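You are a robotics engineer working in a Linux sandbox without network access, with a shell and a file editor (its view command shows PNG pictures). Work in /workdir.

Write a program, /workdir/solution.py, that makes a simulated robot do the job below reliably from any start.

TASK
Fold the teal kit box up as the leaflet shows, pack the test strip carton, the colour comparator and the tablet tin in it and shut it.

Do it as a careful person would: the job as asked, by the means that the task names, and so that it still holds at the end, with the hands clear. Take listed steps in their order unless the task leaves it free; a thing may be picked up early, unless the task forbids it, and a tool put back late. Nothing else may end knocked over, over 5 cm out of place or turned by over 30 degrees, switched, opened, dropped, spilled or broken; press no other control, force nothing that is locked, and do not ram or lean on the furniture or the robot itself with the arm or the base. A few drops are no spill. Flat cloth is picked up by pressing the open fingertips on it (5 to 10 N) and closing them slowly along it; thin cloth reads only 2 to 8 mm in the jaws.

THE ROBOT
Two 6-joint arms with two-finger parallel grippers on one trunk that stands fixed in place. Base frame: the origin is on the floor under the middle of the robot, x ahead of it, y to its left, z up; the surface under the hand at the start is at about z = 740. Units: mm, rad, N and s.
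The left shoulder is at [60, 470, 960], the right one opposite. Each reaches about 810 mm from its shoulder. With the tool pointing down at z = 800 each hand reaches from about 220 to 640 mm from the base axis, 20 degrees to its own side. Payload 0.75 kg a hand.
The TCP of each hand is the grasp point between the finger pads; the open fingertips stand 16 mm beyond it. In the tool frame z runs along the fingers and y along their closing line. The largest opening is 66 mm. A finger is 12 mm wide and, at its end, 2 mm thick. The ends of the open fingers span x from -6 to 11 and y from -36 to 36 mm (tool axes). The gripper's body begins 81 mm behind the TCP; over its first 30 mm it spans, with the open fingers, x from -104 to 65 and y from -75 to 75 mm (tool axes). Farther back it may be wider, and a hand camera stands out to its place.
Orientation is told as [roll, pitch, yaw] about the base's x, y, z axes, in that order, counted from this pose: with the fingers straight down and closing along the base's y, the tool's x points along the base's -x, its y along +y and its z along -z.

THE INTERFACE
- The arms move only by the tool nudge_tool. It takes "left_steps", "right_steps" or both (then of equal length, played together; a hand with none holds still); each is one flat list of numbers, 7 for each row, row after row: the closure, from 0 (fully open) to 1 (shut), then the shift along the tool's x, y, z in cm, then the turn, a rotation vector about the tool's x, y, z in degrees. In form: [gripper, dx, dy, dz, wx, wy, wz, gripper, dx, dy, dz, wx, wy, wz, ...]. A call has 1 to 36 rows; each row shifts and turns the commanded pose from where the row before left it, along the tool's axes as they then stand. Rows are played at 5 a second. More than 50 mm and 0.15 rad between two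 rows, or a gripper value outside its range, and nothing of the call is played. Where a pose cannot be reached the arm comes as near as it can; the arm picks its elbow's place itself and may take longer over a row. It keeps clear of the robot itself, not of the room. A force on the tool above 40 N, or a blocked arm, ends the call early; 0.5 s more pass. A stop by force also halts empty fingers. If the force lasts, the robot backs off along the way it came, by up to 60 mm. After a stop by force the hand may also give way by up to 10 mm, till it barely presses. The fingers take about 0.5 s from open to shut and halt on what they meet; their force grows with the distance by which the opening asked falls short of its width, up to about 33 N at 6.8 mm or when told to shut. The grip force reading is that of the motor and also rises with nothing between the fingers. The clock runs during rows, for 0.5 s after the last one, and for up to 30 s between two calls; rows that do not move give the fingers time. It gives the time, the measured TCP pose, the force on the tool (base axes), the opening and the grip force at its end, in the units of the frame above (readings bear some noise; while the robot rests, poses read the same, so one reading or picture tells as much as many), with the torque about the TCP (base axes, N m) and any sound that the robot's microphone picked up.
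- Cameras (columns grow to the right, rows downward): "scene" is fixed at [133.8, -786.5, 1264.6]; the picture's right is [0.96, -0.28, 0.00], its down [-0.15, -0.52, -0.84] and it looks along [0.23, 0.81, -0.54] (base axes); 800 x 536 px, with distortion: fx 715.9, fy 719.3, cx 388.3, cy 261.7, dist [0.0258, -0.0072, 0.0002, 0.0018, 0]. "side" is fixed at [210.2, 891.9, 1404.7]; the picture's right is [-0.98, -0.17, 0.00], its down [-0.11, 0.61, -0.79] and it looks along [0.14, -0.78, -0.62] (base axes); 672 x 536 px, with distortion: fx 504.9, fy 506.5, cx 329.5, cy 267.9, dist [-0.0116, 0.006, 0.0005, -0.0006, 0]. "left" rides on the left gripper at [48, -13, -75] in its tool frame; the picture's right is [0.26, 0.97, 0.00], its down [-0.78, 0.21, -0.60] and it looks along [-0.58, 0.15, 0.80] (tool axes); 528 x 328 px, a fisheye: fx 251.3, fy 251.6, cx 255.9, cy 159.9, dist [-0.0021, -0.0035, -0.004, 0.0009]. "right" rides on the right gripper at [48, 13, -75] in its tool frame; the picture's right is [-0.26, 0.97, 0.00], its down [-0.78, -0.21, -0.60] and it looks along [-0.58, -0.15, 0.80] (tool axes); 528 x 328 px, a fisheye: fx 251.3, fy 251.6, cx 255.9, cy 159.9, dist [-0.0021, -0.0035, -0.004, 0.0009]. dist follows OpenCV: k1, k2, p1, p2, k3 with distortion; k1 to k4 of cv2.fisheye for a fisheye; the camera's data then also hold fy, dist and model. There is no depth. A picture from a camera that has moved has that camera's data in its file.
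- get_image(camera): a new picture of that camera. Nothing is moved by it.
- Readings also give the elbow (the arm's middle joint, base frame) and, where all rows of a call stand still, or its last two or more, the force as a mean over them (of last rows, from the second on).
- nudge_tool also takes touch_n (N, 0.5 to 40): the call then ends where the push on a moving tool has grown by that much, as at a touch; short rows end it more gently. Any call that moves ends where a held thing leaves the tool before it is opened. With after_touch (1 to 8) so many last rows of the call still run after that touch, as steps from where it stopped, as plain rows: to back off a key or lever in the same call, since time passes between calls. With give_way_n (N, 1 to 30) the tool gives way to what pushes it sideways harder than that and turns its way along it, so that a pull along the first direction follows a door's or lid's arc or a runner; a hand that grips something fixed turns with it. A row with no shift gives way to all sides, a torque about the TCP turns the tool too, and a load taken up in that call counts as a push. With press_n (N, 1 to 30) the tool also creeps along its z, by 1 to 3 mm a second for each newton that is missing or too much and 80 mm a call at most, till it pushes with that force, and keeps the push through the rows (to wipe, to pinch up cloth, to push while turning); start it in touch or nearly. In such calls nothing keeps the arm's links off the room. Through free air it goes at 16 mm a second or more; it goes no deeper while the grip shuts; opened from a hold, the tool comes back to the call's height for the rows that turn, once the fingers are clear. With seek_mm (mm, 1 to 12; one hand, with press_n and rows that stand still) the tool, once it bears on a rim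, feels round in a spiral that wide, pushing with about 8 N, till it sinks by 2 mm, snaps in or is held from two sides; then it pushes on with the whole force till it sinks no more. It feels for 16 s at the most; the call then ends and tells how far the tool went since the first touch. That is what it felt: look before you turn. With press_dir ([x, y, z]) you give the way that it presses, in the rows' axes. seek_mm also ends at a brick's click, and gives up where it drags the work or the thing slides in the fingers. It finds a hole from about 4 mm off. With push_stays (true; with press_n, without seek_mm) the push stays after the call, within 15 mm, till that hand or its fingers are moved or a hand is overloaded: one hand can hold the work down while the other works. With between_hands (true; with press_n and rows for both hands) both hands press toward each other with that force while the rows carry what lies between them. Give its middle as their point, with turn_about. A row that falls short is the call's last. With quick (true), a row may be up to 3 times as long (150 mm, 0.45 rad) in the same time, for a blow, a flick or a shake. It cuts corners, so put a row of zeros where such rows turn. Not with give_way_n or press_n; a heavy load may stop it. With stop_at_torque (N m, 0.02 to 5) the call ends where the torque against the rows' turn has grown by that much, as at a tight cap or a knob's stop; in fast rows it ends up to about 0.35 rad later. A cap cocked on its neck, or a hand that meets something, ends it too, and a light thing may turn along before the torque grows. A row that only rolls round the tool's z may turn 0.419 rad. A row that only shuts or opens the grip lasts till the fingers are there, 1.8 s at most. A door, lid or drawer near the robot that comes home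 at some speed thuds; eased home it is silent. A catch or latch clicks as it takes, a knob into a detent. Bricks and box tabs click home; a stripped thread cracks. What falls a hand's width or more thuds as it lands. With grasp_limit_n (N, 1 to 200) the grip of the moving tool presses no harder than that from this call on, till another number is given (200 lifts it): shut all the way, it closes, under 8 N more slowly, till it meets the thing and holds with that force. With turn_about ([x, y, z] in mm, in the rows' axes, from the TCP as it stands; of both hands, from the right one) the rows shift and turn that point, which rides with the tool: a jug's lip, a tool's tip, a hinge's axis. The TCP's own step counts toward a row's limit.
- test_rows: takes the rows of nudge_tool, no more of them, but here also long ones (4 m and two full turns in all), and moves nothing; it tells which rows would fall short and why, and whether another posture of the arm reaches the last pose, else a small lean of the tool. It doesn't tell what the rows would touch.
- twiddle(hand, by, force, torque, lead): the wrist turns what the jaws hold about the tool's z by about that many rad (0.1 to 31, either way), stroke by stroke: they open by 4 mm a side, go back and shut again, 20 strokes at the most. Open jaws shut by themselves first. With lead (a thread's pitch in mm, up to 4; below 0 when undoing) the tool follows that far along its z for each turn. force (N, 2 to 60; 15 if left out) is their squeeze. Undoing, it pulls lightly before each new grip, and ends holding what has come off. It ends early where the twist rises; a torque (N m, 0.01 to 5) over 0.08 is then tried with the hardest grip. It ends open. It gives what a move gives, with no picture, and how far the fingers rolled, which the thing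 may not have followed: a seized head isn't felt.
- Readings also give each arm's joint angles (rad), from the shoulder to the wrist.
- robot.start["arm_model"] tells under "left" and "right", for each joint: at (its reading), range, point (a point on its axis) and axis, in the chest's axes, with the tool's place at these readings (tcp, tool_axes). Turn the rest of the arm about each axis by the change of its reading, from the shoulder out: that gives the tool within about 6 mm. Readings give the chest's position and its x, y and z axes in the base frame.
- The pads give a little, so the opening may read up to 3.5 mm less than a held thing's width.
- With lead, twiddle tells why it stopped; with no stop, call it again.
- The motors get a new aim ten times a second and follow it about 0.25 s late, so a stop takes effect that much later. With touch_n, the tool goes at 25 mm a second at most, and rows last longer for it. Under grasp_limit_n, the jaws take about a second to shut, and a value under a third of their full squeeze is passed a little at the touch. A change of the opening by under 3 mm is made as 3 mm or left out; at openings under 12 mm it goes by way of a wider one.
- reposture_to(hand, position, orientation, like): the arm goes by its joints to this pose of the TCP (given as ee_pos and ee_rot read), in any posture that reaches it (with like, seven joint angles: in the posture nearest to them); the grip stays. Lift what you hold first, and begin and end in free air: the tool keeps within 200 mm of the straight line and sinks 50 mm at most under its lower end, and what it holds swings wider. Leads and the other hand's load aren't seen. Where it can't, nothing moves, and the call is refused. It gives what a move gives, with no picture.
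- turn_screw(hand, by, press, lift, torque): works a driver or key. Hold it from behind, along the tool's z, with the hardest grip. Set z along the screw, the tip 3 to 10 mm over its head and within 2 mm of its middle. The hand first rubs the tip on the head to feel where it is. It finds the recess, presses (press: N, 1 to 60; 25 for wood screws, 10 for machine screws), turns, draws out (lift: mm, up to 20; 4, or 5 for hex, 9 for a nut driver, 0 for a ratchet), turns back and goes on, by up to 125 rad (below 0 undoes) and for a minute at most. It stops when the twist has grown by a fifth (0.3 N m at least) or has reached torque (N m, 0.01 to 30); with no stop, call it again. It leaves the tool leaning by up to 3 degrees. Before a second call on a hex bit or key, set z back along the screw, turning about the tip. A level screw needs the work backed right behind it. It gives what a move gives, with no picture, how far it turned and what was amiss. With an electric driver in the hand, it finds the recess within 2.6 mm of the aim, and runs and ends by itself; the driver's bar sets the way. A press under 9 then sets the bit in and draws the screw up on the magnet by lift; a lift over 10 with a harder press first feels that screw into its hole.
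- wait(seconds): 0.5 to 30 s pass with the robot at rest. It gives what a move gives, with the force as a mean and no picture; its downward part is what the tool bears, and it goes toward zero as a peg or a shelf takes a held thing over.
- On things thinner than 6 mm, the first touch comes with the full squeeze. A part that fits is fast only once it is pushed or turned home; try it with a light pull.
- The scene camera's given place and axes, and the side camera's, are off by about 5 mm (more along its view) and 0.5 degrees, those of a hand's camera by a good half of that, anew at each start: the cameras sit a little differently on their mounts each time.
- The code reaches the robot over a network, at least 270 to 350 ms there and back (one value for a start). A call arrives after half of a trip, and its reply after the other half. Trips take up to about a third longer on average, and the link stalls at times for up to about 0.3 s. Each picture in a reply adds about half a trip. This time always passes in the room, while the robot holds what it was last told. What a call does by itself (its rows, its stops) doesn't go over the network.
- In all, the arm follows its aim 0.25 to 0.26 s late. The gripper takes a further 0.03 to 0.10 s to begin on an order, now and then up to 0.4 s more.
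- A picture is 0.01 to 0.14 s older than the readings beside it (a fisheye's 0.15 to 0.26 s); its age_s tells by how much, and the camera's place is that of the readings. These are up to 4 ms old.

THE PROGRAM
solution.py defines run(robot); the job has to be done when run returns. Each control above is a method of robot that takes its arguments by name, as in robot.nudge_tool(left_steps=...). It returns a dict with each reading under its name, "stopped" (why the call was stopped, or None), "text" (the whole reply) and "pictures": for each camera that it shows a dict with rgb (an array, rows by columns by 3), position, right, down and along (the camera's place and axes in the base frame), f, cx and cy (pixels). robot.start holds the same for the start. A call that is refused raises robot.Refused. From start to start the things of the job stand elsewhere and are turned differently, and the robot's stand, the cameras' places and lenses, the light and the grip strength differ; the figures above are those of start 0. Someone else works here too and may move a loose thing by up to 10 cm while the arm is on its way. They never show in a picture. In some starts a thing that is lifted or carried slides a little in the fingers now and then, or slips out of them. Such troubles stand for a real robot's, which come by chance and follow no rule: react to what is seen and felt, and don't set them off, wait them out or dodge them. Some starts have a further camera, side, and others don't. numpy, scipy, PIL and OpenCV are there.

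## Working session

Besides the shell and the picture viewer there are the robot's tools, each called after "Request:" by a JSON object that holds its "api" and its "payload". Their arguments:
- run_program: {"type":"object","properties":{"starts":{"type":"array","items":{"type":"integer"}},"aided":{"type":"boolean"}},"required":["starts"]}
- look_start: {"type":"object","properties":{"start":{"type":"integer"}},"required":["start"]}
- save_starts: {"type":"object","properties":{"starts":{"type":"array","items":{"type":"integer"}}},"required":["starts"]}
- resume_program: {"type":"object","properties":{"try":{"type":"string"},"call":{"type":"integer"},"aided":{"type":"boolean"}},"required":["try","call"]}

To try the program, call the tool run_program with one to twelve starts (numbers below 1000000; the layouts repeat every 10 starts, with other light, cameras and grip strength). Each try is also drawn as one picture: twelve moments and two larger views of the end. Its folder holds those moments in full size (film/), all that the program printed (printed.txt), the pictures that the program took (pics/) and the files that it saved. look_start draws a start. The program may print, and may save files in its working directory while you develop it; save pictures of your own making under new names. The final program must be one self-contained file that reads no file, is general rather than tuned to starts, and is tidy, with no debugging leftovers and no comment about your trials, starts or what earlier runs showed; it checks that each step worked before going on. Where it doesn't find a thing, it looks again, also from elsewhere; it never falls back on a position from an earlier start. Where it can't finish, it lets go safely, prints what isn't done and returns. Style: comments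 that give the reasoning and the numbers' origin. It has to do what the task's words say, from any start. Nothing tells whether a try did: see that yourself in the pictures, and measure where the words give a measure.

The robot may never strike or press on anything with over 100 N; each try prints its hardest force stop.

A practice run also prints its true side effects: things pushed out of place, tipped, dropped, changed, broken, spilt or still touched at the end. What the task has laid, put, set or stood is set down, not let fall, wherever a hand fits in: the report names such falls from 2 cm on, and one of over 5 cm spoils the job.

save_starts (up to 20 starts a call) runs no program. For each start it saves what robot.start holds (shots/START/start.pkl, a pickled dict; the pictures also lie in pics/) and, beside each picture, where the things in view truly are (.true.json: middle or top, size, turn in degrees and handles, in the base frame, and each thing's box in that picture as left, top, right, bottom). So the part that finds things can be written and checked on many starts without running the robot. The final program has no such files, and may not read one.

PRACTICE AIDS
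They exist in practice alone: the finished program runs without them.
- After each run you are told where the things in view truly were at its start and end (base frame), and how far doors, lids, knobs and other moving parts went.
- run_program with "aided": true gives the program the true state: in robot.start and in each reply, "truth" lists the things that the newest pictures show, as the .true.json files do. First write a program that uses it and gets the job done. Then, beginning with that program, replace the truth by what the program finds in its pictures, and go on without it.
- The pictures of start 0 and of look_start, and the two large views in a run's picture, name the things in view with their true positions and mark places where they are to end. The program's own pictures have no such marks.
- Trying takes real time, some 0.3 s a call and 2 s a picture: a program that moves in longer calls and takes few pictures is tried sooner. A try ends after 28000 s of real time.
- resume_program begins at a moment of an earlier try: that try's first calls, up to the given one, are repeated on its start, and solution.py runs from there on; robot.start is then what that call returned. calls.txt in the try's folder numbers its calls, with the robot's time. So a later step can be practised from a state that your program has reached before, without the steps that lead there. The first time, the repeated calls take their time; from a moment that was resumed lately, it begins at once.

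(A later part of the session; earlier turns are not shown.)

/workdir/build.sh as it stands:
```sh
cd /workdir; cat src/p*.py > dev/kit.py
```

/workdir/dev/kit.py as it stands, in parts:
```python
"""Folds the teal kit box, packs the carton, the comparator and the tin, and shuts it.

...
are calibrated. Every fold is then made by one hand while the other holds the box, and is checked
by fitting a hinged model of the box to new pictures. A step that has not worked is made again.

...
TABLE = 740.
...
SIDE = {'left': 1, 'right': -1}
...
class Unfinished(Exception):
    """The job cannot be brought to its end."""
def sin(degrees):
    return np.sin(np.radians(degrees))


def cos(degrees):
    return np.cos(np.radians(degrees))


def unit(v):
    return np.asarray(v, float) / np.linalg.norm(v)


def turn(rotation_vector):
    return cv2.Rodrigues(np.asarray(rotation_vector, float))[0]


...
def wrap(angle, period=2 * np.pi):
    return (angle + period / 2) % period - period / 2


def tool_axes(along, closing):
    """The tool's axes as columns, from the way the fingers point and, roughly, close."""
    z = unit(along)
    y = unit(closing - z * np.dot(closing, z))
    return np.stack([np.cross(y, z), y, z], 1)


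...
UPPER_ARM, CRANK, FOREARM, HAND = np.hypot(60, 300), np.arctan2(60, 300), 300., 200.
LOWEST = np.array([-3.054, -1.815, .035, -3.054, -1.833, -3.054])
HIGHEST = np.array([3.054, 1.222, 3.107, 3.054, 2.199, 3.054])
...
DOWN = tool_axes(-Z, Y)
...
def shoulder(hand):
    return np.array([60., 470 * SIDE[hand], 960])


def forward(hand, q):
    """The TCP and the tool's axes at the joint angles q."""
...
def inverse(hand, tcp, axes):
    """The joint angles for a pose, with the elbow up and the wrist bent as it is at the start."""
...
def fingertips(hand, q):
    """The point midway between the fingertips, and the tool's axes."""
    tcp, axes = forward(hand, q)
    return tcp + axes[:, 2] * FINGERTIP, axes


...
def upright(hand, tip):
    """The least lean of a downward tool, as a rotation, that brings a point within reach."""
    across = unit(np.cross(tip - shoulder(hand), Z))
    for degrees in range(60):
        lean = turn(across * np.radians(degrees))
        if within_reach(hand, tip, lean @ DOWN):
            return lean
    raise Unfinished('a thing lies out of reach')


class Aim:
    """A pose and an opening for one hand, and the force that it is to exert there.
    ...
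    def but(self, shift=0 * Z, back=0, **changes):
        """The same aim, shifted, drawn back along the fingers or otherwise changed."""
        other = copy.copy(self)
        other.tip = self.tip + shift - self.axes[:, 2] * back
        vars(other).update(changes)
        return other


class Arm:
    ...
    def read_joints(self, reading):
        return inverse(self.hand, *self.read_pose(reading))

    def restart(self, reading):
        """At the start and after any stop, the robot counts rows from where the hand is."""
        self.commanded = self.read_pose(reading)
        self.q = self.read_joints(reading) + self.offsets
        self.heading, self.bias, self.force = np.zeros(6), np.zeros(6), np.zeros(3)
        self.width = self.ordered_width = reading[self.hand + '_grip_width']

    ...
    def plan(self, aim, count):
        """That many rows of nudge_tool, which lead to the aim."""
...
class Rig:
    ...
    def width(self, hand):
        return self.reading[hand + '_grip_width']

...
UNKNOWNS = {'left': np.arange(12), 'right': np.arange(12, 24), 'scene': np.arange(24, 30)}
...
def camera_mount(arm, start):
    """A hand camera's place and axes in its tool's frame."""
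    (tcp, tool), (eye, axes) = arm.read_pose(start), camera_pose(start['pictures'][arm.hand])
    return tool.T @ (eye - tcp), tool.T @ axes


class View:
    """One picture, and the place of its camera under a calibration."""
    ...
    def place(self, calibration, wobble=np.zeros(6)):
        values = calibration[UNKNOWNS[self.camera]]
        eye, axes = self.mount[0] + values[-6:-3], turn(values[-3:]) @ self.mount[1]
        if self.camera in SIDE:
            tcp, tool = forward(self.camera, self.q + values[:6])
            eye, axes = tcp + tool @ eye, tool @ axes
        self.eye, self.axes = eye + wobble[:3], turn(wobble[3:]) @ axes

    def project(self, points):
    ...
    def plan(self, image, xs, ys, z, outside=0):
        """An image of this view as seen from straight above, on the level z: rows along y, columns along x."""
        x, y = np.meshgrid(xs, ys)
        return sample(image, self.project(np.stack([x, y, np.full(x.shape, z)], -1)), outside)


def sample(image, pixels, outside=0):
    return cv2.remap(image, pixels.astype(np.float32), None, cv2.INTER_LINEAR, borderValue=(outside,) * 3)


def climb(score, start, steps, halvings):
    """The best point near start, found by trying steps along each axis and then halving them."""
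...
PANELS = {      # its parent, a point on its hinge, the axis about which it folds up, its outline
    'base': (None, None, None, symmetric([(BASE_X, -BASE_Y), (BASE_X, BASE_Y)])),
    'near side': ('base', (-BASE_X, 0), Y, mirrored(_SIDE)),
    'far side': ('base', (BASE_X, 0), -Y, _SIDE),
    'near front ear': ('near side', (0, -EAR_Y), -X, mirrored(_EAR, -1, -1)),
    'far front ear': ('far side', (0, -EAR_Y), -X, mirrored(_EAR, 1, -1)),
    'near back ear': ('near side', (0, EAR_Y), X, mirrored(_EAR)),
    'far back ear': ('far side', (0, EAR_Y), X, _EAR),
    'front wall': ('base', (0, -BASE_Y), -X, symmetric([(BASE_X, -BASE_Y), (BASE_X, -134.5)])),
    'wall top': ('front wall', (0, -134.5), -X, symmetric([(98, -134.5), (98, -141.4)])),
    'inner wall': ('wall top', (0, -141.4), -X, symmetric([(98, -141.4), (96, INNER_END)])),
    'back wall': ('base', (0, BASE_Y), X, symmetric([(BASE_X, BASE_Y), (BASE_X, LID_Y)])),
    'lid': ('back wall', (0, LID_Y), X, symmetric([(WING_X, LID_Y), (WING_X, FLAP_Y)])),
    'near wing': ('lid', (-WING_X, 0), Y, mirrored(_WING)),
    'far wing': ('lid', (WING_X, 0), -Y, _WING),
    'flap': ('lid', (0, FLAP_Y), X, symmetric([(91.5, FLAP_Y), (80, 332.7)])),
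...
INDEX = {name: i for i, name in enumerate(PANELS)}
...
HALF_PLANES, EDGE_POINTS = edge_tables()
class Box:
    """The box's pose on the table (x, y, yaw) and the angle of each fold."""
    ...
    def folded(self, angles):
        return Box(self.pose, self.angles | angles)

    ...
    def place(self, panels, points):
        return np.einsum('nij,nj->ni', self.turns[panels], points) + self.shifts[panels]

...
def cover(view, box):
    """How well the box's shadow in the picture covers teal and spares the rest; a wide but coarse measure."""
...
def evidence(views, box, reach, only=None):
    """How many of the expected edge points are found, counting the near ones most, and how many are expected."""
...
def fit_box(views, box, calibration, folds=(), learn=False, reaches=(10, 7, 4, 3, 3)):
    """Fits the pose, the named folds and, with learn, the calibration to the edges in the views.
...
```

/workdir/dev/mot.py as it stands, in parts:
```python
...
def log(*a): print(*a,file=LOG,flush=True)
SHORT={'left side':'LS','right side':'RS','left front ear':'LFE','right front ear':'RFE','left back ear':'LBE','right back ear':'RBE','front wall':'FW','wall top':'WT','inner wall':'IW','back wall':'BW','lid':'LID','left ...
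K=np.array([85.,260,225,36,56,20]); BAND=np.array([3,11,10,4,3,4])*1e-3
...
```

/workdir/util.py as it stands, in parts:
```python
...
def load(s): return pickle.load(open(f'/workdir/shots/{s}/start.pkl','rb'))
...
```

```bash
cd /workdir/src; cat > p3_things.py <<'EOF'


def agreement(views, box):
    """The share of the expected edge points that are found within 3 pixels."""
    found, expected = evidence(views, box, 3)
    return found / max(expected, 30)


def scan_fold(views, box, name):
    """The box with the angle of one fold that explains most edges, out of its whole range."""
    family = [name]
    for other, panel in PANELS.items():
        family += [other] * (panel[0] in family)
    only = [INDEX[other] for other in family]
    _, point, axis, _ = PANELS[name]
    lever = max(np.linalg.norm(np.cross(np.r_[np.subtract(corner, point), 0], axis))
                for other in family for corner in PANELS[other][3])

    def score(angle):
        found, expected = evidence(views, box.folded({name: angle}), 6, only)
        return found - .3 * expected

    # A step moves the outermost edge by 7 mm, about as far as the search for an edge goes.
    angles = [box.angles[name], *np.arange(0, 125, np.degrees(7 / lever))]
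    return box.folded({name: max(angles, key=score)})


def search_pose(views, box, steps=(24, 24, .12)):
    pose, _ = climb(lambda p: sum(cover(view, Box(p, box.angles)) for view in views), box.pose, steps, 3)
    return Box(pose, box.angles)


def find_blank(views):
    """The flat blank, from anywhere in front of the robot and at any yaw."""
    xs, ys = np.arange(180., 620, 5), np.arange(-400., 500, 5)
    rows, columns = np.nonzero(sum(view.plan(view.tealness, xs, ys, TABLE) > .3 for view in views))
    if len(rows) < 500:
        return None
    middle = np.array([xs[columns].mean(), ys[rows].mean(), 0])
    # The blank's middle lies about 55 mm from that of its base, toward the lid.
    boxes = [Box([*(middle - turn(yaw * Z) @ Y * 55)[:2], yaw]) for yaw in np.arange(-np.pi, np.pi, np.pi / 12)]
    boxes = sorted(boxes, key=lambda box: -sum(cover(view, box) for view in views))[:4]
    return max((search_pose(views, box) for box in boxes), key=lambda box: sum(cover(view, box) for view in views))


def find_table_edge(views):
    """The x of the table's front edge, which runs along y and is brighter than the floor behind it."""
    xs, ys, steps = np.arange(160., 310, 2), np.arange(-350., 400, 5), []
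    for view in views:
        grey = view.plan(np.where(view.tealness > .15, np.nan, view.grey), xs, ys, TABLE, np.nan)
        grey[grey < 60] = np.nan
        steps.append(np.log(grey[:, 4:] / grey[:, :-4]))
    steps = np.concatenate(steps)
    profile = [np.median(column[~np.isnan(column)]) if (~np.isnan(column)).sum() > 20 else 0 for column in steps.T]
    return xs[2 + np.argmax(profile)] if max(profile) > .05 else None


# --------------------------------------------------------------------------------- the items

CARTON, TIN, COMPARATOR = 'test strip carton', 'tablet tin', 'colour comparator'
SIZE = {CARTON: (85, 42, 20), TIN: (51, 51, 20), COMPARATOR: (90, 36, 22)}
# The comparator's seven patches, from red to violet, lie 11.8 mm apart along the middle of its top.
PATCHES = np.array([[225, 35, 35], [235, 140, 35], [235, 220, 40], [100, 190, 55], [45, 150, 125],
                    [45, 85, 185], [110, 55, 170]])
PATCH_POINTS = np.array([[[11.8 * k + x, y - 1, 22] for x in (-4.5, 0, 4.5) for y in (-4.5, 0, 4.5)] for k in range(-3, 4)])


def chroma(rgb):
    grey = rgb.mean(-1, keepdims=True)
    return (rgb - grey) / (grey + 20)


def orange(view):
    if not hasattr(view, 'orange'):
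        red, green, blue = view.rgb.transpose(2, 0, 1)
        mask = ((red - blue > .5 * red + 10) & (green > .25 * red) & (green < .8 * red)).astype(np.float32)
        view.orange = cv2.morphologyEx(mask, cv2.MORPH_CLOSE, np.ones((5, 5)))     # closes over the print
    return view.orange


def likeness(name, view, pose, floor):
    """How well the item at this pose (x, y, yaw), standing on the level floor, fits the picture; 1 at best."""
    def pixels(points):
        return view.project(points @ turn(pose[2] * Z).T + [pose[0], pose[1], floor])

    if name == CARTON:      # the overlap of its outline with the orange near it
        corners = np.array(list(itertools.product((-.5, .5), (-.5, .5), (0, 1)))) * SIZE[name]
        areas = []
        for scale in (1, 1.4):
            mask = np.zeros(view.grey.shape, np.uint8)
            hull = cv2.convexHull((pixels(corners * [scale, scale, 1]).clip(-999, 1999) * 8).astype(np.int32))
            cv2.fillConvexPoly(mask, hull, 1, shift=3)
            areas.append((cv2.mean(orange(view), mask)[0] * cv2.countNonZero(mask), cv2.contourArea(hull) / 64))
        (inside, area), (around, _) = areas
        return inside / (area + around - inside + 1)
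    if name == COMPARATOR:  # the colours of its patches
        seen, wanted = chroma(sample(view.rgb, pixels(PATCH_POINTS))), chroma(PATCHES)[:, None]
        size = np.maximum(np.linalg.norm(seen, axis=2), .7 * np.linalg.norm(wanted, axis=2))
        return np.mean(np.sum(seen * wanted, 2) / size / np.linalg.norm(wanted, axis=2))
    # The tin's top is colourless, bears print, and is brighter all round than its shadow or its side.
    around = np.arange(0, 360, 12)
    rings = pixels(np.array([np.c_[r * cos(around), r * sin(around), np.full(30, 20)] for r in (5, 11, 22, 28.5)]))
    grey = sample(view.grey, rings)
    contrast = np.tanh((grey[2] - grey[3]) / (grey[2] + 1) / .15) * (sample(view.hidden, rings[3:], 1)[0] == 0)
    printed = grey[:2].min() < .95 * np.percentile(grey[2], 75)
    white = np.abs(chroma(sample(view.rgb, rings[:2]))).mean() < .12
    return (contrast.mean() - contrast.std() / 2) * (1 if printed and white else .3)


def find_item(name, view, region, floor=TABLE):
    """The item's pose (x, y, yaw) within the region (x from, x to, y from, y to), or None."""
    xs, ys = np.arange(*region[:2], 2.), np.arange(*region[2:], 2.)
    top = floor + SIZE[name][2]
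    if name == CARTON:
        hints = cv2.GaussianBlur(view.plan(orange(view), xs, ys, top - 10), (0, 0), 8)
    elif name == COMPARATOR:    # its middle patch is the only leaf green thing
        red, green, blue = view.plan(view.rgb, xs, ys, top).transpose(2, 0, 1)
        hints = cv2.GaussianBlur(np.maximum(green - np.maximum(red, blue), 0) * (red > .8 * blue), (0, 0), 2)
    else:
        grey = view.plan(view.grey, xs, ys, top)
        radius = 2 * np.hypot(*np.mgrid[-16:17, -16:17])
        rim, outside = (np.abs(radius - 21) < 3).astype(np.float32), (np.abs(radius - 29) < 3).astype(np.float32)
        hints = cv2.filter2D(grey, -1, rim / rim.sum() - outside / outside.sum())
        hints *= cv2.erode((grey > 60).astype(np.uint8), (radius < 30).astype(np.uint8))
    rows, columns = np.nonzero((hints == cv2.dilate(hints, np.ones((15, 15)))) & (hints > .01))
    best, top_score = None, .45
    for k in np.argsort(-hints[rows, columns])[:8 if name == TIN else 3]:
        def score(pose):
            return likeness(name, view, pose, floor)

        yaws = [0] if name == TIN else np.arange(-np.pi, np.pi, np.pi / 12)
        start = max(([xs[columns[k]], ys[rows[k]], yaw] for yaw in yaws), key=score)
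        pose, value = climb(score, start, (4, 4, 0 if name == TIN else .1), 3)
        if value > top_score:
            best, top_score = pose, value
    return best
EOF
cat > p4_job.py <<'EOF'


# ----------------------------------------------------------------------------------- the job

# Poses of the left hand from which the blank shows the arm's offsets best; the right hand's are
# their mirror images. Each is x, y, height, lean forward, lean to the side, and yaw. They were
# chosen for the least expected error of the fingertips in the poses that the folds need.
CHART_POSES = [(340, 150, 90, -40, 10, -45), (420, 190, 120, 0, 25, -135), (260, 140, 160, 45, -5, -45),
               (450, 230, 100, -20, -55, -75), (410, 340, 160, -30, -55, 30), (360, 200, 210, 35, -50, 165)]


class Lookout(Rig):
    """Knows where things are."""

    def __init__(self, robot):
        super().__init__(robot)
        self.mounts = {hand: camera_mount(arm, robot.start) for hand, arm in self.arms.items()}
        self.calibration = np.zeros(30)
        self.box = self.table_edge = None
        self.items = {}

    def view(self, camera):
        return View(camera, self.call('get_image', camera=camera)['pictures'][camera], self.mounts, self.calibration)

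    def look_from(self, aims):
        """The last aim is held for two more rows, because a hand's picture is up to 0.26 s old."""
        self.move({hand: [aim.but(swing=True), aim, aim] for hand, aim in aims.items()})
        return [self.view(hand) for hand in aims]

    def perch(self, hand, x=None, y=None):
        """High over the hand's own end of the box, its camera looking in along the box, fingers shut."""
        side = SIDE[hand]
        if x is None:
            x, y = (np.clip(self.box.pose[0], 330, 420), self.box.pose[1]) if self.box else (380, 0)
            y += 150 * side
        return Aim(np.array([x, y, TABLE + 230]), tool_axes(-Z, X * side), 0)

    def overview(self):
        return self.look_from({hand: self.perch(hand) for hand in SIDE if hand not in self.holding}) + [self.view('scene')]

    def calibrate(self):
        """Finds the blank, the errors of arms and cameras, the table's edge and the items."""
        for _ in range(3):
            self.box, self.calibration = None, np.zeros(30)
            views = self.overview()
            self.box = find_blank(views)
            if self.box is None:
                continue
            self.box = search_pose(views[-1:], self.box, (8, 8, .03))
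            for view in views[:2]:
                self.align_wrist(view)
            self.learn(views, (20, 14, 10, 7, 4))
            for x, y, height, ahead, aside, yaw in CHART_POSES:
                views += self.look_from({
                    hand: Aim(np.array([x, side * y, TABLE + height]),
                              turn(np.radians([side * aside, -ahead, 0])) @ turn(Z * np.radians(side * yaw)) @ DOWN, 0)
                    for hand, side in SIDE.items()})
                self.learn(views, (20, 12, 7, 4))
            views += self.overview()
            self.learn(views, (7, 4, 3))
            # If the blank was moved meanwhile, no one pose of it fits all the pictures.
            if min(agreement([view], self.box) for view in views) > .45:
                self.table_edge = find_table_edge([view for view in views if view.camera in SIDE])
                return views
        raise Unfinished('the flat blank was not found')

    def align_wrist(self, view):
        """A first guess at a wrist's offsets, which turn the picture by more than the search for edges spans."""
        joints = UNKNOWNS[view.camera][3:6]

        def score(offsets):
            self.calibration[joints] = offsets
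            view.place(self.calibration)
            return cover(view, self.box)

        score(climb(score, np.zeros(3), (.03, .03, .03), 2)[0])

    def learn(self, views, reaches):
        self.box, self.calibration = fit_box(views, self.box, self.calibration, learn=True, reaches=reaches)
        for hand, arm in self.arms.items():
            offsets = self.calibration[UNKNOWNS[hand][:6]]
            arm.q, arm.offsets = arm.q + offsets - arm.offsets, offsets
EOF
cd /workdir; sh build.sh; cat > dev/shim.py <<'EOF'
"""dev only: logging, records, checkpoints"""
import pickle, os, sys, time, zlib
import kit
from kit import *
from scipy.spatial import cKDTree
np.set_printoptions(precision=1,suppress=True,linewidth=200)
LOG=open('log.txt','w')
def log(*a): print(*a,file=LOG,flush=True)
AB={'near side':'LS','far side':'RS','near front ear':'LFE','far front ear':'RFE','near back ear':'LBE','far back ear':'RBE','front wall':'FW','wall top':'WT','inner wall':'IW','back wall':'BW','lid':'LID','near wing':'LW','far wing':'RW','flap':'FL'}
TN={'left side':'near side','right side':'far side','left front ear':'near front ear','right front ear':'far front ear','left back ear':'near back ear','right back ear':'far back ear','left lid wing':'near wing','right lid wing':'far wing','lid flap':'flap'}
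def _box(x,y,z,n=4): return np.array([[a,b,c] for a in np.linspace(*x,n) for b in np.linspace(*y,n) for c in np.linspace(*z,n)])
def cloud(h,q,w):
    p,R=forward(h,q); wr=p-R[:,2]*200; el=shoulder(h)+turn(-SIDE[h]*q[0]*Z)@turn((q[1]+CRANK)*Y)@Z*UPPER_ARM; P=[]
    for sg in (-1,1):
        for z in np.linspace(16,-45,9):
            u=(16-z)/61; P+=[[x,sg*(w/2+y),z] for x in (-6-18*u,0,6+22*u) for y in (0,2+20*u)]
        P+=list(_box((-20,20),(sg*w/2,sg*(w/2+40)),(-60,-81),3))
    P=np.r_[P,_box((-22,30),(-68,68),(-81,-111),6),_box((-25,30),(-30,30),(-111,-200),5),_box((-106,-55),(-22,22),(-100,-140)),_box((40,64),(-13*SIDE[h]-11,-13*SIDE[h]+11),(-68,-92),3)]
    P=P@R.T+p; d=unit(el-wr); a=unit(np.cross(d,Z)); b=np.cross(d,a)
    return np.r_[P,[wr+d*t+28*(a*np.cos(f)+b*np.sin(f)) for t in np.arange(-20,300,20) for f in np.arange(8)*np.pi/4]]
I=lambda v:','.join(str(int(round(x))) for x in v)
class Shim:
    verbose=True; check=False
    def setup(s,resume=None):
        s.n=0; s.T={}; s.A={}; s.shown={}; s.pics=[]; s.marks={}; s.t0=time.process_time()
        if resume:
            run,n=resume; st=pickle.loads(pickle.load(open(f'/workdir/runs/{run}/marks.pkl','rb'))[n]); vars(s).update(st); s.pics=[]; s.marks={}
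        s.truth(s.robot.start); return s
    def truth(s,r):
        for t in r.get('truth',[]):
            k=t['name'].replace('teal kit box ',''); k=TN.get(k,k); s.T[k]=t
            if k in AB: s.A[k]=t['now']
    def tpose(s):
        t=s.T.get('teal kit box'); return None if t is None else np.array([*t['centre'][:2],np.radians(t['yaw'])])
    def changes(s):
        out=[]
        for k,v in s.A.items():
            if abs(v-s.shown.get(k,0))>=2: s.shown[k]=v; out.append(f'{AB[k]}={v:.0f}')
        for k in ('teal kit box',CARTON,TIN,COMPARATOR):
            if k in s.T:
                t=s.T[k]; b=np.array([*t['centre'],t['yaw'],t['tilt']])
                if np.abs(b-s.shown.get(k,0)).max()>2.5: s.shown[k]=b; out.append(f"{k.split()[-1][:4]}=[{I(b)}]")
        return ' '.join(out)
    def call(s,control,**a):
        r=super().call(control,**a); s.n+=1; s.truth(r)
        if r.get('stopped'): log(s.n,'  STOP',r['stopped'][:100])
        for k in r:
            if k=='heard' or 'out of reach' in k: log(s.n,'  NOTE',k,str(r[k])[:100])
        return r
    def view(s,camera):
        v=super().view(camera); s.pics.append(dict(n=s.n,camera=camera,picture=v.picture,A=dict(s.A),T=dict(s.T),cal=s.calibration.copy(),box=s.box and (s.box.pose,s.box.angles))); v.n=s.n; return v
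    def move(s,paths,*a,**k):
        f=sys._getframe(1); tag=f'{f.f_code.co_name}:{f.f_lineno}'; s.trace={h:[] for h in SIDE}
        try: super().move(paths,*a,**k)
        finally:
            h=next((h for h in paths if h not in s.holding),list(paths)[0]); c=s.changes()
            if s.box and s.verbose and (c or s.verbose>1):
                arm=s.arms[h]; B=s.box.axes; p=fingertips(h,arm.read_joints(s.reading)+arm.offsets)[0]; aim=paths[h][-1] if isinstance(paths[h],list) else paths[h]
                log(s.n,tag,f"{h[0]} p={I(B.T@(p-s.box.origin))} e={I(B.T@(p-aim.tip))} w={s.width(h):.0f}",c)
    def mark(s,tag=''):
        s.marks[s.n]=pickle.dumps({k:v for k,v in vars(s).items() if k not in('robot','pics','marks')}); log(s.n,'MARK',tag,f"t={s.reading['time_s']:.0f}")
    def save(s):
        pickle.dump(s.marks,open('marks.pkl','wb')); pickle.dump(dict(pics=s.pics,mounts=s.mounts,cal=s.calibration),open('pics.pkl','wb')); log('cpu',round(time.process_time()-s.t0),'calls',s.n)
class Fake:
    """stands in for the robot: the arms go where they are told; reports clearances"""
    def __init__(s,start):
        s.start=start; s.r={k:v for k,v in start.items() if k!='pictures'}; s.r['stopped']=None; s.warn=[]
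        s.pose={h:(np.array(start[h+'_ee_pos'],float),Rotation.from_euler('xyz',start[h+'_ee_rot']).as_matrix()@DOWN) for h in SIDE}; s.w={h:66 for h in SIDE}; s.job=None; s.q={}
    def wait(s,**k): return s.r
    def nudge_tool(s,**k):
        rows={h:np.reshape(k[h+'_steps'],(-1,7)) for h in SIDE if h+'_steps' in k}; W=dict(reach=0,gap=999,j5=9,lim=9,body=999,table=999,easel=999,card=999,jump=0)
        for i in range(len(next(iter(rows.values())))):
            for h,r in rows.items():
                p,R=s.pose[h]; p,R=s.pose[h]=(p+R@r[i,1:4]*10,R@turn(np.radians(r[i,4:]))); s.w[h]=66*(1-r[i,0]); q=inverse(h,p,R)
                W['jump']=max(W['jump'],np.abs(q-s.q.get(h,q)).max()); s.q[h]=q
                W['reach']=max(W['reach'],np.linalg.norm(p-R[:,2]*200-shoulder(h))); W['j5']=min(W['j5'],q[4]); W['lim']=min(W['lim'],(q-LOWEST).min(),(HIGHEST-q).min())
            C={h:cloud(h,inverse(h,*s.pose[h]),s.w[h]) for h in SIDE}; W['gap']=min(W['gap'],cKDTree(C['left']).query(C['right'])[0].min())
            for h in rows:
                c=C[h]; W['body']=min(W['body'],np.hypot(np.maximum(c[:,0]-180,0),np.maximum(c[:,2]-835,0)).min())
                if not s.job.arms[h].force.any(): W['table']=min(W['table'],c[162:,2].min()-740)
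                m=(np.abs(c[:,1]-100)<350)&(c[:,2]<1010)
                if m.any(): W['easel']=min(W['easel'],(595+.6*(c[m,2]-740)-c[m,0]).min())
                if s.job.box is not None and s.transit:
                    P=s.job.box.place(EDGE_POINTS[:,0].astype(int),EDGE_POINTS[:,2:5]); W['card']=min(W['card'],cKDTree(P).query(c)[0].min())
        for h in rows:
            p,R=s.pose[h]; s.r=dict(s.r); s.r[h+'_ee_pos']=p; s.r[h+'_ee_rot']=Rotation.from_matrix(R@DOWN).as_euler('xyz'); s.r[h+'_grip_width']=s.w[h]
        bad=' '.join(f'{k}={W[k]:.2f}' for k,b in (('reach',W['reach']>598),('gap',W['gap']<20),('j5',W['j5']<.2),('lim',W['lim']<.03),('body',W['body']<12),('table',W['table']<15),('easel',W['easel']<10),('card',W['card']<15),('jump',W['jump']>.4)) if b)
        if bad:
            f=sys._getframe(1)
            while f.f_code.co_name in('call','move','look_from'): f=f.f_back
            s.warn.append(f'{f.f_code.co_name}:{f.f_lineno} {"".join(h[0] for h in rows)} {bad}')
        return s.r
    transit=False
EOF
cat > /tmp/t.py <<'EOF'
import os,sys; sys.path.insert(0,'/workdir'); os.chdir('/tmp')
from util import *
from shim import *
for st in (0,3,7):
    f=Fake(load(st)); j=Lookout(f); f.job=j; j.view=lambda c:None
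    j.overview()
    for x, y, height, ahead, aside, yaw in CHART_POSES:
        j.look_from({hand: Aim(np.array([x, side * y, TABLE + height]),turn(np.radians([side * aside, -ahead, 0])) @ turn(Z * np.radians(side * yaw)) @ DOWN, 0) for hand, side in SIDE.items()}); f.warn.append('.')
    j.overview(); print(f.warn)
EOF
python /tmp/t.py
cat > /tmp/t2.py <<'EOF'
import os,sys; sys.path.insert(0,'/workdir'); os.chdir('/tmp')
from util import *
from kit import *
import time
np.set_printoptions(precision=1,suppress=True)
for st in range(20):
    class RB: start=load(st)
    j=Lookout(RB); T=truth(st); V={c:View(c,RB.start['pictures'][c],j.mounts,j.calibration) for c in('left','right','scene')}; t=time.time()
    b=find_blank(list(V.values())); b=search_pose([V['scene']],b,(8,8,.03)); b2,_=fit_box([V['scene']],b,j.calibration,learn=True); tb=T['teal kit box']
    e=lambda p,t,per=360:np.r_[p[:2]-t['centre'][:2],wrap(np.degrees(p[2])-t['yaw'],per)].round().astype(int)
    out=[st,e(b.pose,tb),e(b2.pose,tb),round(agreement([V['scene']],b2),2)]
    for n in SIZE:
        for c in('scene','right' if n!=COMPARATOR else 'left'):
            p=find_item(n,V[c],(230,680,-580,620)); out.append('-' if p is None else (str(e(p,T[n],180)[:2 if n==TIN else 3])+f'{likeness(n,V[c],p,TABLE):.1f}'))
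    print(*out,round(time.time()-t,1))
EOF
python /tmp/t2.py | sed 's/  */ /g;s/\[ /[/g'
```

```text
['.', '.', '<module>:8 lr gap=13.67', '.', '.', '.', '.']
['.', '.', '<module>:8 lr gap=13.67', '.', '.', '.', '.']
['.', '.', '<module>:8 lr gap=13.67', '.', '.', '.', '.']
0 [-11 -6 0] [-4 2 0] 0.93 [-2 3 0]1.0 [-2 -24 4]1.0 [-4 0]0.9 - [-2 5 1]0.5 [-20 -10 1]0.8 0.6
1 [3 -8 0] [1 -10 0] 0.97 [0 -9 4]0.9 [-5 18 -12]0.6 [2 -12]0.6 [-6 14]1.0 [3 -10 0]0.9 - 0.6
2 [5 -9 0] [3 -5 0] 0.98 [6 -10 0]0.8 [12 7 -1]0.8 [4 -6]0.5 [10 6]0.9 [2 -4 0]1.0 [10 -14 -5]0.5 0.6
3 [0 7 0] [0 2 0] 0.91 [-2 1 1]0.9 [14 9 4]0.6 [-1 2]0.5 [-4 -7]0.9 - [-6 0 0]0.9 0.5
4 [3 -6 1] [3 -4 0] 0.97 [2 -8 11]0.9 [18 4 -8]0.8 [2 -5]0.5 [6 -8]1.0 [4 -4 0]0.9 [-16 -10 1]0.9 0.5
5 [18 -12 1] [14 -4 1] 0.98 [18 -10 -8]0.8 [6 -14 -8]0.8 - [10 -15]0.7 [10 -4 0]0.9 [8 12 1]0.9 0.6
6 [1 9 0] [2 7 0] 0.98 [2 8 -2]1.0 [-12 -7 -5]0.9 [0 6]0.8 [-12 -2]0.9 [6 9 1]0.5 [7 -14 -2]0.9 0.5
7 [-4 -7 -1] [-6 -5 -1] 0.97 [-6 -8 -5]0.9 [-4 -10 1]0.9 - [-1 -18]1.0 [-3 -6 0]0.9 - 0.5
8 [-8 -10 0] [-4 2 0] 0.98 [-2 4 -2]0.9 [-13 -6 -2]1.0 [-4 0]0.9 [-12 -6]1.0 [-4 4 -1]0.5 [-24 -25 -1]0.5 0.5
9 [8 -2 0] [-1 4 -1] 0.97 [-1 -1 11]0.9 [25 -7 1]0.6 - [10 -8]0.9 [-2 5 1]0.9 [10 1 -1]0.9 0.5
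10 [-12 -13 0] [-6 0 0] 0.91 [-5 1 0]1.0 [9 -20 5]1.0 [-6 -2]0.9 - [-4 1 0]0.5 [-26 -16 1]0.7 0.5
11 [5 4 2] [4 -3 0] 0.96 [6 -9 3]1.0 [0 14 3]0.6 [5 -4]0.7 [0 10]1.0 [2 -4 0]0.9 - 0.5
12 [2 -3 0] [1 -3 0] 0.87 [0 -6 5]0.9 [7 7 1]0.5 [0 -4]0.5 [6 8]0.6 [2 -2 0]0.9 [14 -10 -6]0.5 0.6
13 [12 -7 0] [12 -1 0] 0.95 [10 -1 2]1.0 [16 5 2]0.6 [10 -4]0.8 [0 -8]0.7 - [-2 0 0]0.8 0.5
14 [1 -10 1] [-1 -4 0] 0.98 [0 -10 5]0.9 - [-1 -3]0.6 [4 -5]1.0 [0 -4 0]1.0 [-17 -8 1]0.8 0.5
15 [-4 -27 0] [-13 -2 0] 0.91 [-16 -7 -5]0.9 [-5 -13 -4]0.6 - [16 -20]0.9 [-10 -2 -1]0.9 [-2 21 2]0.8 0.5
16 [4 11 0] [6 4 0] 0.94 [8 6 -14]0.9 [-9 -10 -6]0.9 - [-8 -4]0.9 [4 4 1]0.8 [10 -13 -2]0.9 0.5
17 [-8 1 -1] [-7 -1 0] 0.97 [-4 2 1]0.9 [-12 -8 3]0.9 [-5 -1]0.8 [-7 -12]0.9 - - 0.5
18 [-3 -3 0] [-5 -3 0] 0.98 [-4 -2 -1]1.0 [-4 -14 -2]1.0 [-7 -5]1.0 [-5 -10]1.0 [-6 -2 -1]0.5 - 0.5
19 [8 1 1] [7 7 0] 0.98 [6 8 1]1.0 [11 -14 -1]0.6 [4 5]0.9 [6 -4]0.9 [8 10 -1]0.6 [11 10 -2]0.8 0.6
```

```bash
cd /workdir; sed -i 's/(260, 140, 160, 45, -5, -45)/(260, 175, 160, 45, -5, -45)/; s/(420, 190, 120, 0, 25, -135)/(420, 205, 120, 0, 25, -135)/' src/p4_job.py; sh build.sh; python /tmp/t.py | head -1
cat > solution.py <<'EOF'
import sys; sys.path.insert(0,'/workdir/dev')
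from shim import *
class Dev(Shim,Lookout): pass
def run(robot):
    s=Dev(robot).setup()
    try:
        views=s.calibrate(); s.mark('cal')
        log('box',s.box.pose[:2],np.degrees(s.box.pose[2]).round(2),'true',s.T['teal kit box']['centre'],s.T['teal kit box']['yaw'],'edge',s.table_edge)
        for h in SIDE: c=s.calibration[UNKNOWNS[h]]; log(h,np.degrees(c[:6]),c[6:9],np.degrees(c[9:]))
        log('agree',[round(agreement([v],s.box),2) for v in views])
        for n in SIZE:
            log(n,[(v.camera[0]+str(i),I(np.r_[p[:2]-s.T[n]['centre'][:2],wrap(np.degrees(p[2])-s.T[n]['yaw'],180)*(n!=TIN)]),round(float(likeness(n,v,p,TABLE)),1)) for i,v in enumerate(views) for p in [find_item(n,v,(230,680,-580,620))] if p is not None])
    finally: s.save()
EOF
cat > l.sh <<'EOF'
# ./l.sh [count of last runs] [width]
for r in $(ls /workdir/runs|tail -${1:-1}); do echo "== $r"; cat /workdir/runs/$r/log.txt | cut -c1-${2:-260} | sed "s/  */ /g; s/\[ /[/g; s/ \]/]/g; s/np.float64//g; s/'//g" | uniq; grep -v '^$' /workdir/runs/$r/printed.txt | tail -4; done
EOF
```

```text
['.', '.', '.', '.', '.', '.']
```

Request:
{"api": "run_program", "payload": {"starts": [1,2,5,9], "aided": true}}

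```text
start 1: the program ran to its end; ended at 70 s after 29 calls; force stops 0; side effects: none; picture: runs/039_start1/film.png
truly, at the start (base frame, mm): teal kit box middle [410.0, -64.0, 741.0], turned 30.0 degrees; test strip carton middle [358.0, -438.0, 750.0], turned 83.0 degrees; teal kit box inside top [409.0, -62.0, 743.0], turned 30.0 degrees; colour comparator middle [447.0, 292.0, 751.0], turned -91.0 degrees; tablet tin middle [485.0, -324.0, 750.0], turned 111.0 degrees; teal kit box lid middle [303.0, 119.0, 741.0], turned to -0.0 degrees (shut 90.0, open 0.0); teal kit box back wall middle [355.0, 30.0, 741.0], turned to -0.0 degrees (shut 90.0, open 0.0); teal kit box right lid wing middle [402.0, 181.0, 741.0], turned to 0.0 degrees (shut 90.0, open 0.0); teal kit box right back ear middle [466.0, 94.0, 741.0], turned to 0.0 degrees (shut 90.0, open 0.0); teal kit box left lid wing middle [200.0, 62.0, 741.0], turned to 0.0 degrees (shut 90.0, open 0.0); teal kit box lid flap middle [253.0, 203.0, 741.0], turned to 0.0 degrees (shut 90.0, open 0.0); teal kit box left back ear middle [245.0, -36.0, 741.0], turned to 0.0 degrees (shut 90.0, open 0.0); teal kit box right side middle [520.0, 1.0, 741.0], turned to 0.0 degrees (shut 90.0, open 0.0); teal kit box left side middle [299.0, -129.0, 741.0], turned to 0.0 degrees (shut 90.0, open 0.0); teal kit box left front ear middle [354.0, -221.0, 741.0], turned to -0.0 degrees (shut 90.0, open 0.0); teal kit box inner wall middle [495.0, -208.0, 741.0], turned to -0.0 degrees (shut 90.0, open 0.0)
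truly, at the end (base frame, mm): teal kit box middle [410.0, -64.0, 741.0], turned 30.0 degrees; test strip carton middle [358.0, -438.0, 750.0], turned 83.0 degrees; teal kit box inside top [409.0, -62.0, 743.0], turned 30.0 degrees; colour comparator middle [447.0, 292.0, 751.0], turned -91.0 degrees; tablet tin middle [485.0, -324.0, 750.0], turned 111.0 degrees; teal kit box right back ear middle [466.0, 94.0, 741.0], turned to 0.0 degrees (shut 90.0, open 0.0); teal kit box left front ear middle [354.0, -221.0, 741.0], turned to -0.0 degrees (shut 90.0, open 0.0); teal kit box wall top middle [480.0, -183.0, 741.0], turned to -0.0 degrees (shut 90.0, open 0.0); teal kit box back wall middle [355.0, 30.0, 741.0], turned to -0.0 degrees (shut 90.0, open 0.0); teal kit box front wall middle [465.0, -157.0, 741.0], turned to -0.0 degrees (shut 90.0, open 0.0); teal kit box inner wall middle [495.0, -208.0, 741.0], turned to -0.0 degrees (shut 90.0, open 0.0); teal kit box right lid wing middle [402.0, 181.0, 741.0], turned to 0.0 degrees (shut 90.0, open 0.0); teal kit box lid middle [303.0, 119.0, 741.0], turned to -0.0 degrees (shut 90.0, open 0.0); teal kit box right side middle [520.0, 1.0, 741.0], turned to 0.0 degrees (shut 90.0, open 0.0); teal kit box left side middle [299.0, -129.0, 741.0], turned to 0.0 degrees (shut 90.0, open 0.0); teal kit box lid flap middle [253.0, 203.0, 741.0], turned to 0.0 degrees (shut 90.0, open 0.0)
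truly, parts that move: teal kit box lid turns from 90 (shut) to 0 (open) degrees: -0 at the start, -0 to -0 on the way, -0 at the end; teal kit box back wall turns from 90 (shut) to 0 (open) degrees: -0 at the start, -0 to -0 on the way, -0 at the end; teal kit box right lid wing turns from 90 (shut) to 0 (open) degrees: 0 at the start, 0 to 0 on the way, 0 at the end; teal kit box right back ear turns from 90 (shut) to 0 (open) degrees: 0 at the start, 0 to 0 on the way, 0 at the end; teal kit box left lid wing turns from 90 (shut) to 0 (open) degrees: 0 at the start, 0 to 0 on the way, 0 at the end; teal kit box lid flap turns from 90 (shut) to 0 (open) degrees: 0 at the start, 0 to 0 on the way, 0 at the end; teal kit box left back ear turns from 90 (shut) to 0 (open) degrees: 0 at the start, 0 to 0 on the way, 0 at the end; teal kit box right side turns from 90 (shut) to 0 (open) degrees: 0 at the start, 0 to 0 on the way, 0 at the end

start 2: the program ran to its end; ended at 66 s after 28 calls; force stops 0; side effects: none; picture: runs/039_start2/film.png
truly, at the start (base frame, mm): teal kit box middle [346.0, -6.0, 741.0], turned 5.0 degrees; test strip carton middle [358.0, -247.0, 750.0], turned -178.0 degrees; teal kit box inside top [346.0, -4.0, 743.0], turned 5.0 degrees; colour comparator middle [433.0, 404.0, 751.0], turned 116.0 degrees; tablet tin middle [469.0, -274.0, 750.0], turned 74.0 degrees; teal kit box inner wall middle [360.0, -173.0, 741.0], turned to -0.0 degrees (shut 90.0, open 0.0); teal kit box wall top middle [358.0, -144.0, 741.0], turned to -0.0 degrees (shut 90.0, open 0.0); teal kit box front wall middle [355.0, -114.0, 741.0], turned to -0.0 degrees (shut 90.0, open 0.0); teal kit box back wall middle [337.0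, 102.0, 741.0], turned to -0.0 degrees (shut 90.0, open 0.0); teal kit box lid middle [328.0, 204.0, 741.0], turned to 0.0 degrees (shut 90.0, open 0.0); teal kit box left front ear middle [227.0, -124.0, 741.0], turned to -0.0 degrees (shut 90.0, open 0.0); teal kit box right front ear middle [483.0, -103.0, 741.0], turned to -0.0 degrees (shut 90.0, open 0.0); teal kit box left back ear middle [209.0, 90.0, 741.0], turned to 0.0 degrees (shut 90.0, open 0.0); teal kit box right back ear middle [465.0, 112.0, 741.0], turned to 0.0 degrees (shut 90.0, open 0.0); teal kit box left lid wing middle [211.0, 198.0, 741.0], turned to 0.0 degrees (shut 90.0, open 0.0); teal kit box right lid wing middle [445.0, 218.0, 741.0], turned to 0.0 degrees (shut 90.0, open 0.0)
truly, at the end (base frame, mm): teal kit box middle [346.0, -6.0, 741.0], turned 5.0 degrees; test strip carton middle [358.0, -247.0, 750.0], turned -178.0 degrees; teal kit box inside top [346.0, -4.0, 743.0], turned 5.0 degrees; colour comparator middle [433.0, 404.0, 751.0], turned 116.0 degrees; tablet tin middle [469.0, -274.0, 750.0], turned 74.0 degrees; teal kit box wall top middle [358.0, -144.0, 741.0], turned to -0.0 degrees (shut 90.0, open 0.0); teal kit box inner wall middle [360.0, -173.0, 741.0], turned to -0.0 degrees (shut 90.0, open 0.0); teal kit box front wall middle [355.0, -114.0, 741.0], turned to -0.0 degrees (shut 90.0, open 0.0); teal kit box back wall middle [337.0, 102.0, 741.0], turned to -0.0 degrees (shut 90.0, open 0.0); teal kit box lid middle [328.0, 204.0, 741.0], turned to 0.0 degrees (shut 90.0, open 0.0); teal kit box right lid wing middle [445.0, 218.0, 741.0], turned to 0.0 degrees (shut 90.0, open 0.0); teal kit box right back ear middle [465.0, 112.0, 741.0], turned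 to 0.0 degrees (shut 90.0, open 0.0); teal kit box left front ear middle [227.0, -124.0, 741.0], turned to -0.0 degrees (shut 90.0, open 0.0); teal kit box right front ear middle [483.0, -103.0, 741.0], turned to -0.0 degrees (shut 90.0, open 0.0); teal kit box left lid wing middle [211.0, 198.0, 741.0], turned to 0.0 degrees (shut 90.0, open 0.0); teal kit box left back ear middle [209.0, 90.0, 741.0], turned to 0.0 degrees (shut 90.0, open 0.0)
truly, parts that move: teal kit box inner wall turns from 90 (shut) to 0 (open) degrees: -0 at the start, -0 to -0 on the way, -0 at the end; teal kit box wall top turns from 90 (shut) to 0 (open) degrees: -0 at the start, -0 to -0 on the way, -0 at the end; teal kit box front wall turns from 90 (shut) to 0 (open) degrees: -0 at the start, -0 to -0 on the way, -0 at the end; teal kit box back wall turns from 90 (shut) to 0 (open) degrees: -0 at the start, -0 to -0 on the way, -0 at the end; teal kit box lid turns from 90 (shut) to 0 (open) degrees: 0 at the start, 0 to 0 on the way, 0 at the end; teal kit box left front ear turns from 90 (shut) to 0 (open) degrees: -0 at the start, -0 to -0 on the way, -0 at the end; teal kit box right front ear turns from 90 (shut) to 0 (open) degrees: -0 at the start, -0 to -0 on the way, -0 at the end; teal kit box left back ear turns from 90 (shut) to 0 (open) degrees: 0 at the start, 0 to 0 on the way, 0 at the end

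start 5: the program ran to its end; ended at 67 s after 28 calls; force stops 0; side effects: none; picture: runs/039_start5/film.png
truly, at the start (base frame, mm): teal kit box middle [428.0, 2.0, 741.0], turned 22.0 degrees; test strip carton middle [418.0, -370.0, 750.0], turned 155.0 degrees; teal kit box inside top [428.0, 4.0, 743.0], turned 22.0 degrees; colour comparator middle [411.0, 429.0, 751.0], turned 11.0 degrees; tablet tin middle [570.0, -250.0, 750.0], turned 2.0 degrees; teal kit box lid middle [348.0, 197.0, 741.0], turned to -0.0 degrees (shut 90.0, open 0.0); teal kit box left lid wing middle [238.0, 156.0, 741.0], turned to 0.0 degrees (shut 90.0, open 0.0); teal kit box back wall middle [387.0, 102.0, 741.0], turned to -0.0 degrees (shut 90.0, open 0.0); teal kit box left back ear middle [269.0, 53.0, 741.0], turned to 0.0 degrees (shut 90.0, open 0.0); teal kit box left front ear middle [351.0, -146.0, 741.0], turned to -0.0 degrees (shut 90.0, open 0.0); teal kit box lid flap middle [311.0, 289.0, 741.0], turned to 0.0 degrees (shut 90.0, open 0.0); teal kit box right lid wing middle [456.0, 245.0, 741.0], turned to 0.0 degrees (shut 90.0, open 0.0); teal kit box left side middle [310.0, -47.0, 741.0], turned to 0.0 degrees (shut 90.0, open 0.0); teal kit box right back ear middle [506.0, 150.0, 741.0], turned to 0.0 degrees (shut 90.0, open 0.0); teal kit box front wall middle [470.0, -98.0, 741.0], turned to -0.0 degrees (shut 90.0, open 0.0); teal kit box wall top middle [481.0, -126.0, 741.0], turned to -0.0 degrees (shut 90.0, open 0.0)
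truly, at the end (base frame, mm): teal kit box middle [428.0, 2.0, 741.0], turned 22.0 degrees; test strip carton middle [418.0, -370.0, 750.0], turned 155.0 degrees; teal kit box inside top [428.0, 4.0, 743.0], turned 22.0 degrees; colour comparator middle [411.0, 429.0, 751.0], turned 11.0 degrees; tablet tin middle [570.0, -250.0, 750.0], turned 2.0 degrees; teal kit box back wall middle [387.0, 102.0, 741.0], turned to -0.0 degrees (shut 90.0, open 0.0); teal kit box wall top middle [481.0, -126.0, 741.0], turned to -0.0 degrees (shut 90.0, open 0.0); teal kit box left front ear middle [351.0, -146.0, 741.0], turned to -0.0 degrees (shut 90.0, open 0.0); teal kit box front wall middle [470.0, -98.0, 741.0], turned to -0.0 degrees (shut 90.0, open 0.0); teal kit box inner wall middle [492.0, -153.0, 741.0], turned to -0.0 degrees (shut 90.0, open 0.0); teal kit box lid middle [348.0, 197.0, 741.0], turned to -0.0 degrees (shut 90.0, open 0.0); teal kit box right back ear middle [506.0, 150.0, 741.0], turned to 0.0 degrees (shut 90.0, open 0.0); teal kit box right lid wing middle [456.0, 245.0, 741.0], turned to 0.0 degrees (shut 90.0, open 0.0); teal kit box left side middle [310.0, -47.0, 741.0], turned to 0.0 degrees (shut 90.0, open 0.0); teal kit box right side middle [547.0, 51.0, 741.0], turned to 0.0 degrees (shut 90.0, open 0.0); teal kit box lid flap middle [311.0, 289.0, 741.0], turned to 0.0 degrees (shut 90.0, open 0.0)
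truly, parts that move: teal kit box lid turns from 90 (shut) to 0 (open) degrees: -0 at the start, -0 to -0 on the way, -0 at the end; teal kit box left lid wing turns from 90 (shut) to 0 (open) degrees: 0 at the start, 0 to 0 on the way, 0 at the end; teal kit box back wall turns from 90 (shut) to 0 (open) degrees: -0 at the start, -0 to -0 on the way, -0 at the end; teal kit box left back ear turns from 90 (shut) to 0 (open) degrees: 0 at the start, 0 to 0 on the way, 0 at the end; teal kit box left front ear turns from 90 (shut) to 0 (open) degrees: -0 at the start, -0 to -0 on the way, -0 at the end; teal kit box lid flap turns from 90 (shut) to 0 (open) degrees: 0 at the start, 0 to 0 on the way, 0 at the end; teal kit box right lid wing turns from 90 (shut) to 0 (open) degrees: 0 at the start, 0 to 0 on the way, 0 at the end; teal kit box left side turns from 90 (shut) to 0 (open) degrees: 0 at the start, 0 to 0 on the way, 0 at the end

start 9: the program ran to its end; ended at 68 s after 28 calls; force stops 0; side effects: none; picture: runs/039_start9/film.png
truly, at the start (base frame, mm): teal kit box middle [438.0, -37.0, 741.0], turned -7.0 degrees; test strip carton middle [481.0, -373.0, 750.0], turned 58.0 degrees; teal kit box inside top [439.0, -35.0, 743.0], turned -7.0 degrees; colour comparator middle [329.0, 403.0, 751.0], turned -85.0 degrees; tablet tin middle [360.0, -394.0, 750.0], turned -110.0 degrees; teal kit box left back ear middle [326.0, 86.0, 741.0], turned to 0.0 degrees (shut 90.0, open 0.0); teal kit box left lid wing middle [350.0, 191.0, 741.0], turned to 0.0 degrees (shut 90.0, open 0.0); teal kit box left side middle [311.0, -20.0, 741.0], turned to 0.0 degrees (shut 90.0, open 0.0); teal kit box back wall middle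 [453.0, 70.0, 741.0], turned to -0.0 degrees (shut 90.0, open 0.0); teal kit box lid middle [466.0, 172.0, 741.0], turned to 0.0 degrees (shut 90.0, open 0.0); teal kit box left front ear middle [298.0, -127.0, 741.0], turned to -0.0 degrees (shut 90.0, open 0.0); teal kit box inner wall middle [417.0, -203.0, 741.0], turned to -0.0 degrees (shut 90.0, open 0.0); teal kit box lid flap middle [479.0, 270.0, 741.0], turned to 0.0 degrees (shut 90.0, open 0.0); teal kit box wall top middle [420.0, -174.0, 741.0], turned to -0.0 degrees (shut 90.0, open 0.0); teal kit box right back ear middle [579.0, 53.0, 741.0], turned to 0.0 degrees (shut 90.0, open 0.0); teal kit box front wall middle [424.0, -144.0, 741.0], turned to -0.0 degrees (shut 90.0, open 0.0)
truly, at the end (base frame, mm): teal kit box middle [438.0, -37.0, 741.0], turned -7.0 degrees; test strip carton middle [481.0, -373.0, 750.0], turned 58.0 degrees; teal kit box inside top [439.0, -35.0, 743.0], turned -7.0 degrees; colour comparator middle [329.0, 403.0, 751.0], turned -85.0 degrees; tablet tin middle [360.0, -394.0, 750.0], turned -110.0 degrees; teal kit box wall top middle [420.0, -174.0, 741.0], turned to -0.0 degrees (shut 90.0, open 0.0); teal kit box inner wall middle [417.0, -203.0, 741.0], turned to -0.0 degrees (shut 90.0, open 0.0); teal kit box front wall middle [424.0, -144.0, 741.0], turned to -0.0 degrees (shut 90.0, open 0.0); teal kit box back wall middle [453.0, 70.0, 741.0], turned to -0.0 degrees (shut 90.0, open 0.0); teal kit box lid middle [466.0, 172.0, 741.0], turned to 0.0 degrees (shut 90.0, open 0.0); teal kit box left back ear middle [326.0, 86.0, 741.0], turned to 0.0 degrees (shut 90.0, open 0.0); teal kit box left lid wing middle [350.0, 191.0, 741.0], turned to 0.0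 degrees (shut 90.0, open 0.0); teal kit box right front ear middle [551.0, -160.0, 741.0], turned to -0.0 degrees (shut 90.0, open 0.0); teal kit box left front ear middle [298.0, -127.0, 741.0], turned to -0.0 degrees (shut 90.0, open 0.0); teal kit box lid flap middle [479.0, 270.0, 741.0], turned to 0.0 degrees (shut 90.0, open 0.0); teal kit box right lid wing middle [583.0, 160.0, 741.0], turned to 0.0 degrees (shut 90.0, open 0.0)
truly, parts that move: teal kit box left back ear turns from 90 (shut) to 0 (open) degrees: 0 at the start, 0 to 0 on the way, 0 at the end; teal kit box left lid wing turns from 90 (shut) to 0 (open) degrees: 0 at the start, 0 to 0 on the way, 0 at the end; teal kit box left side turns from 90 (shut) to 0 (open) degrees: 0 at the start, 0 to 0 on the way, 0 at the end; teal kit box back wall turns from 90 (shut) to 0 (open) degrees: -0 at the start, -0 to -0 on the way, -0 at the end; teal kit box lid turns from 90 (shut) to 0 (open) degrees: 0 at the start, 0 to 0 on the way, 0 at the end; teal kit box left front ear turns from 90 (shut) to 0 (open) degrees: -0 at the start, -0 to -0 on the way, -0 at the end; teal kit box inner wall turns from 90 (shut) to 0 (open) degrees: -0 at the start, -0 to -0 on the way, -0 at the end; teal kit box lid flap turns from 90 (shut) to 0 (open) degrees: 0 at the start, 0 to 0 on the way, 0 at the end
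```

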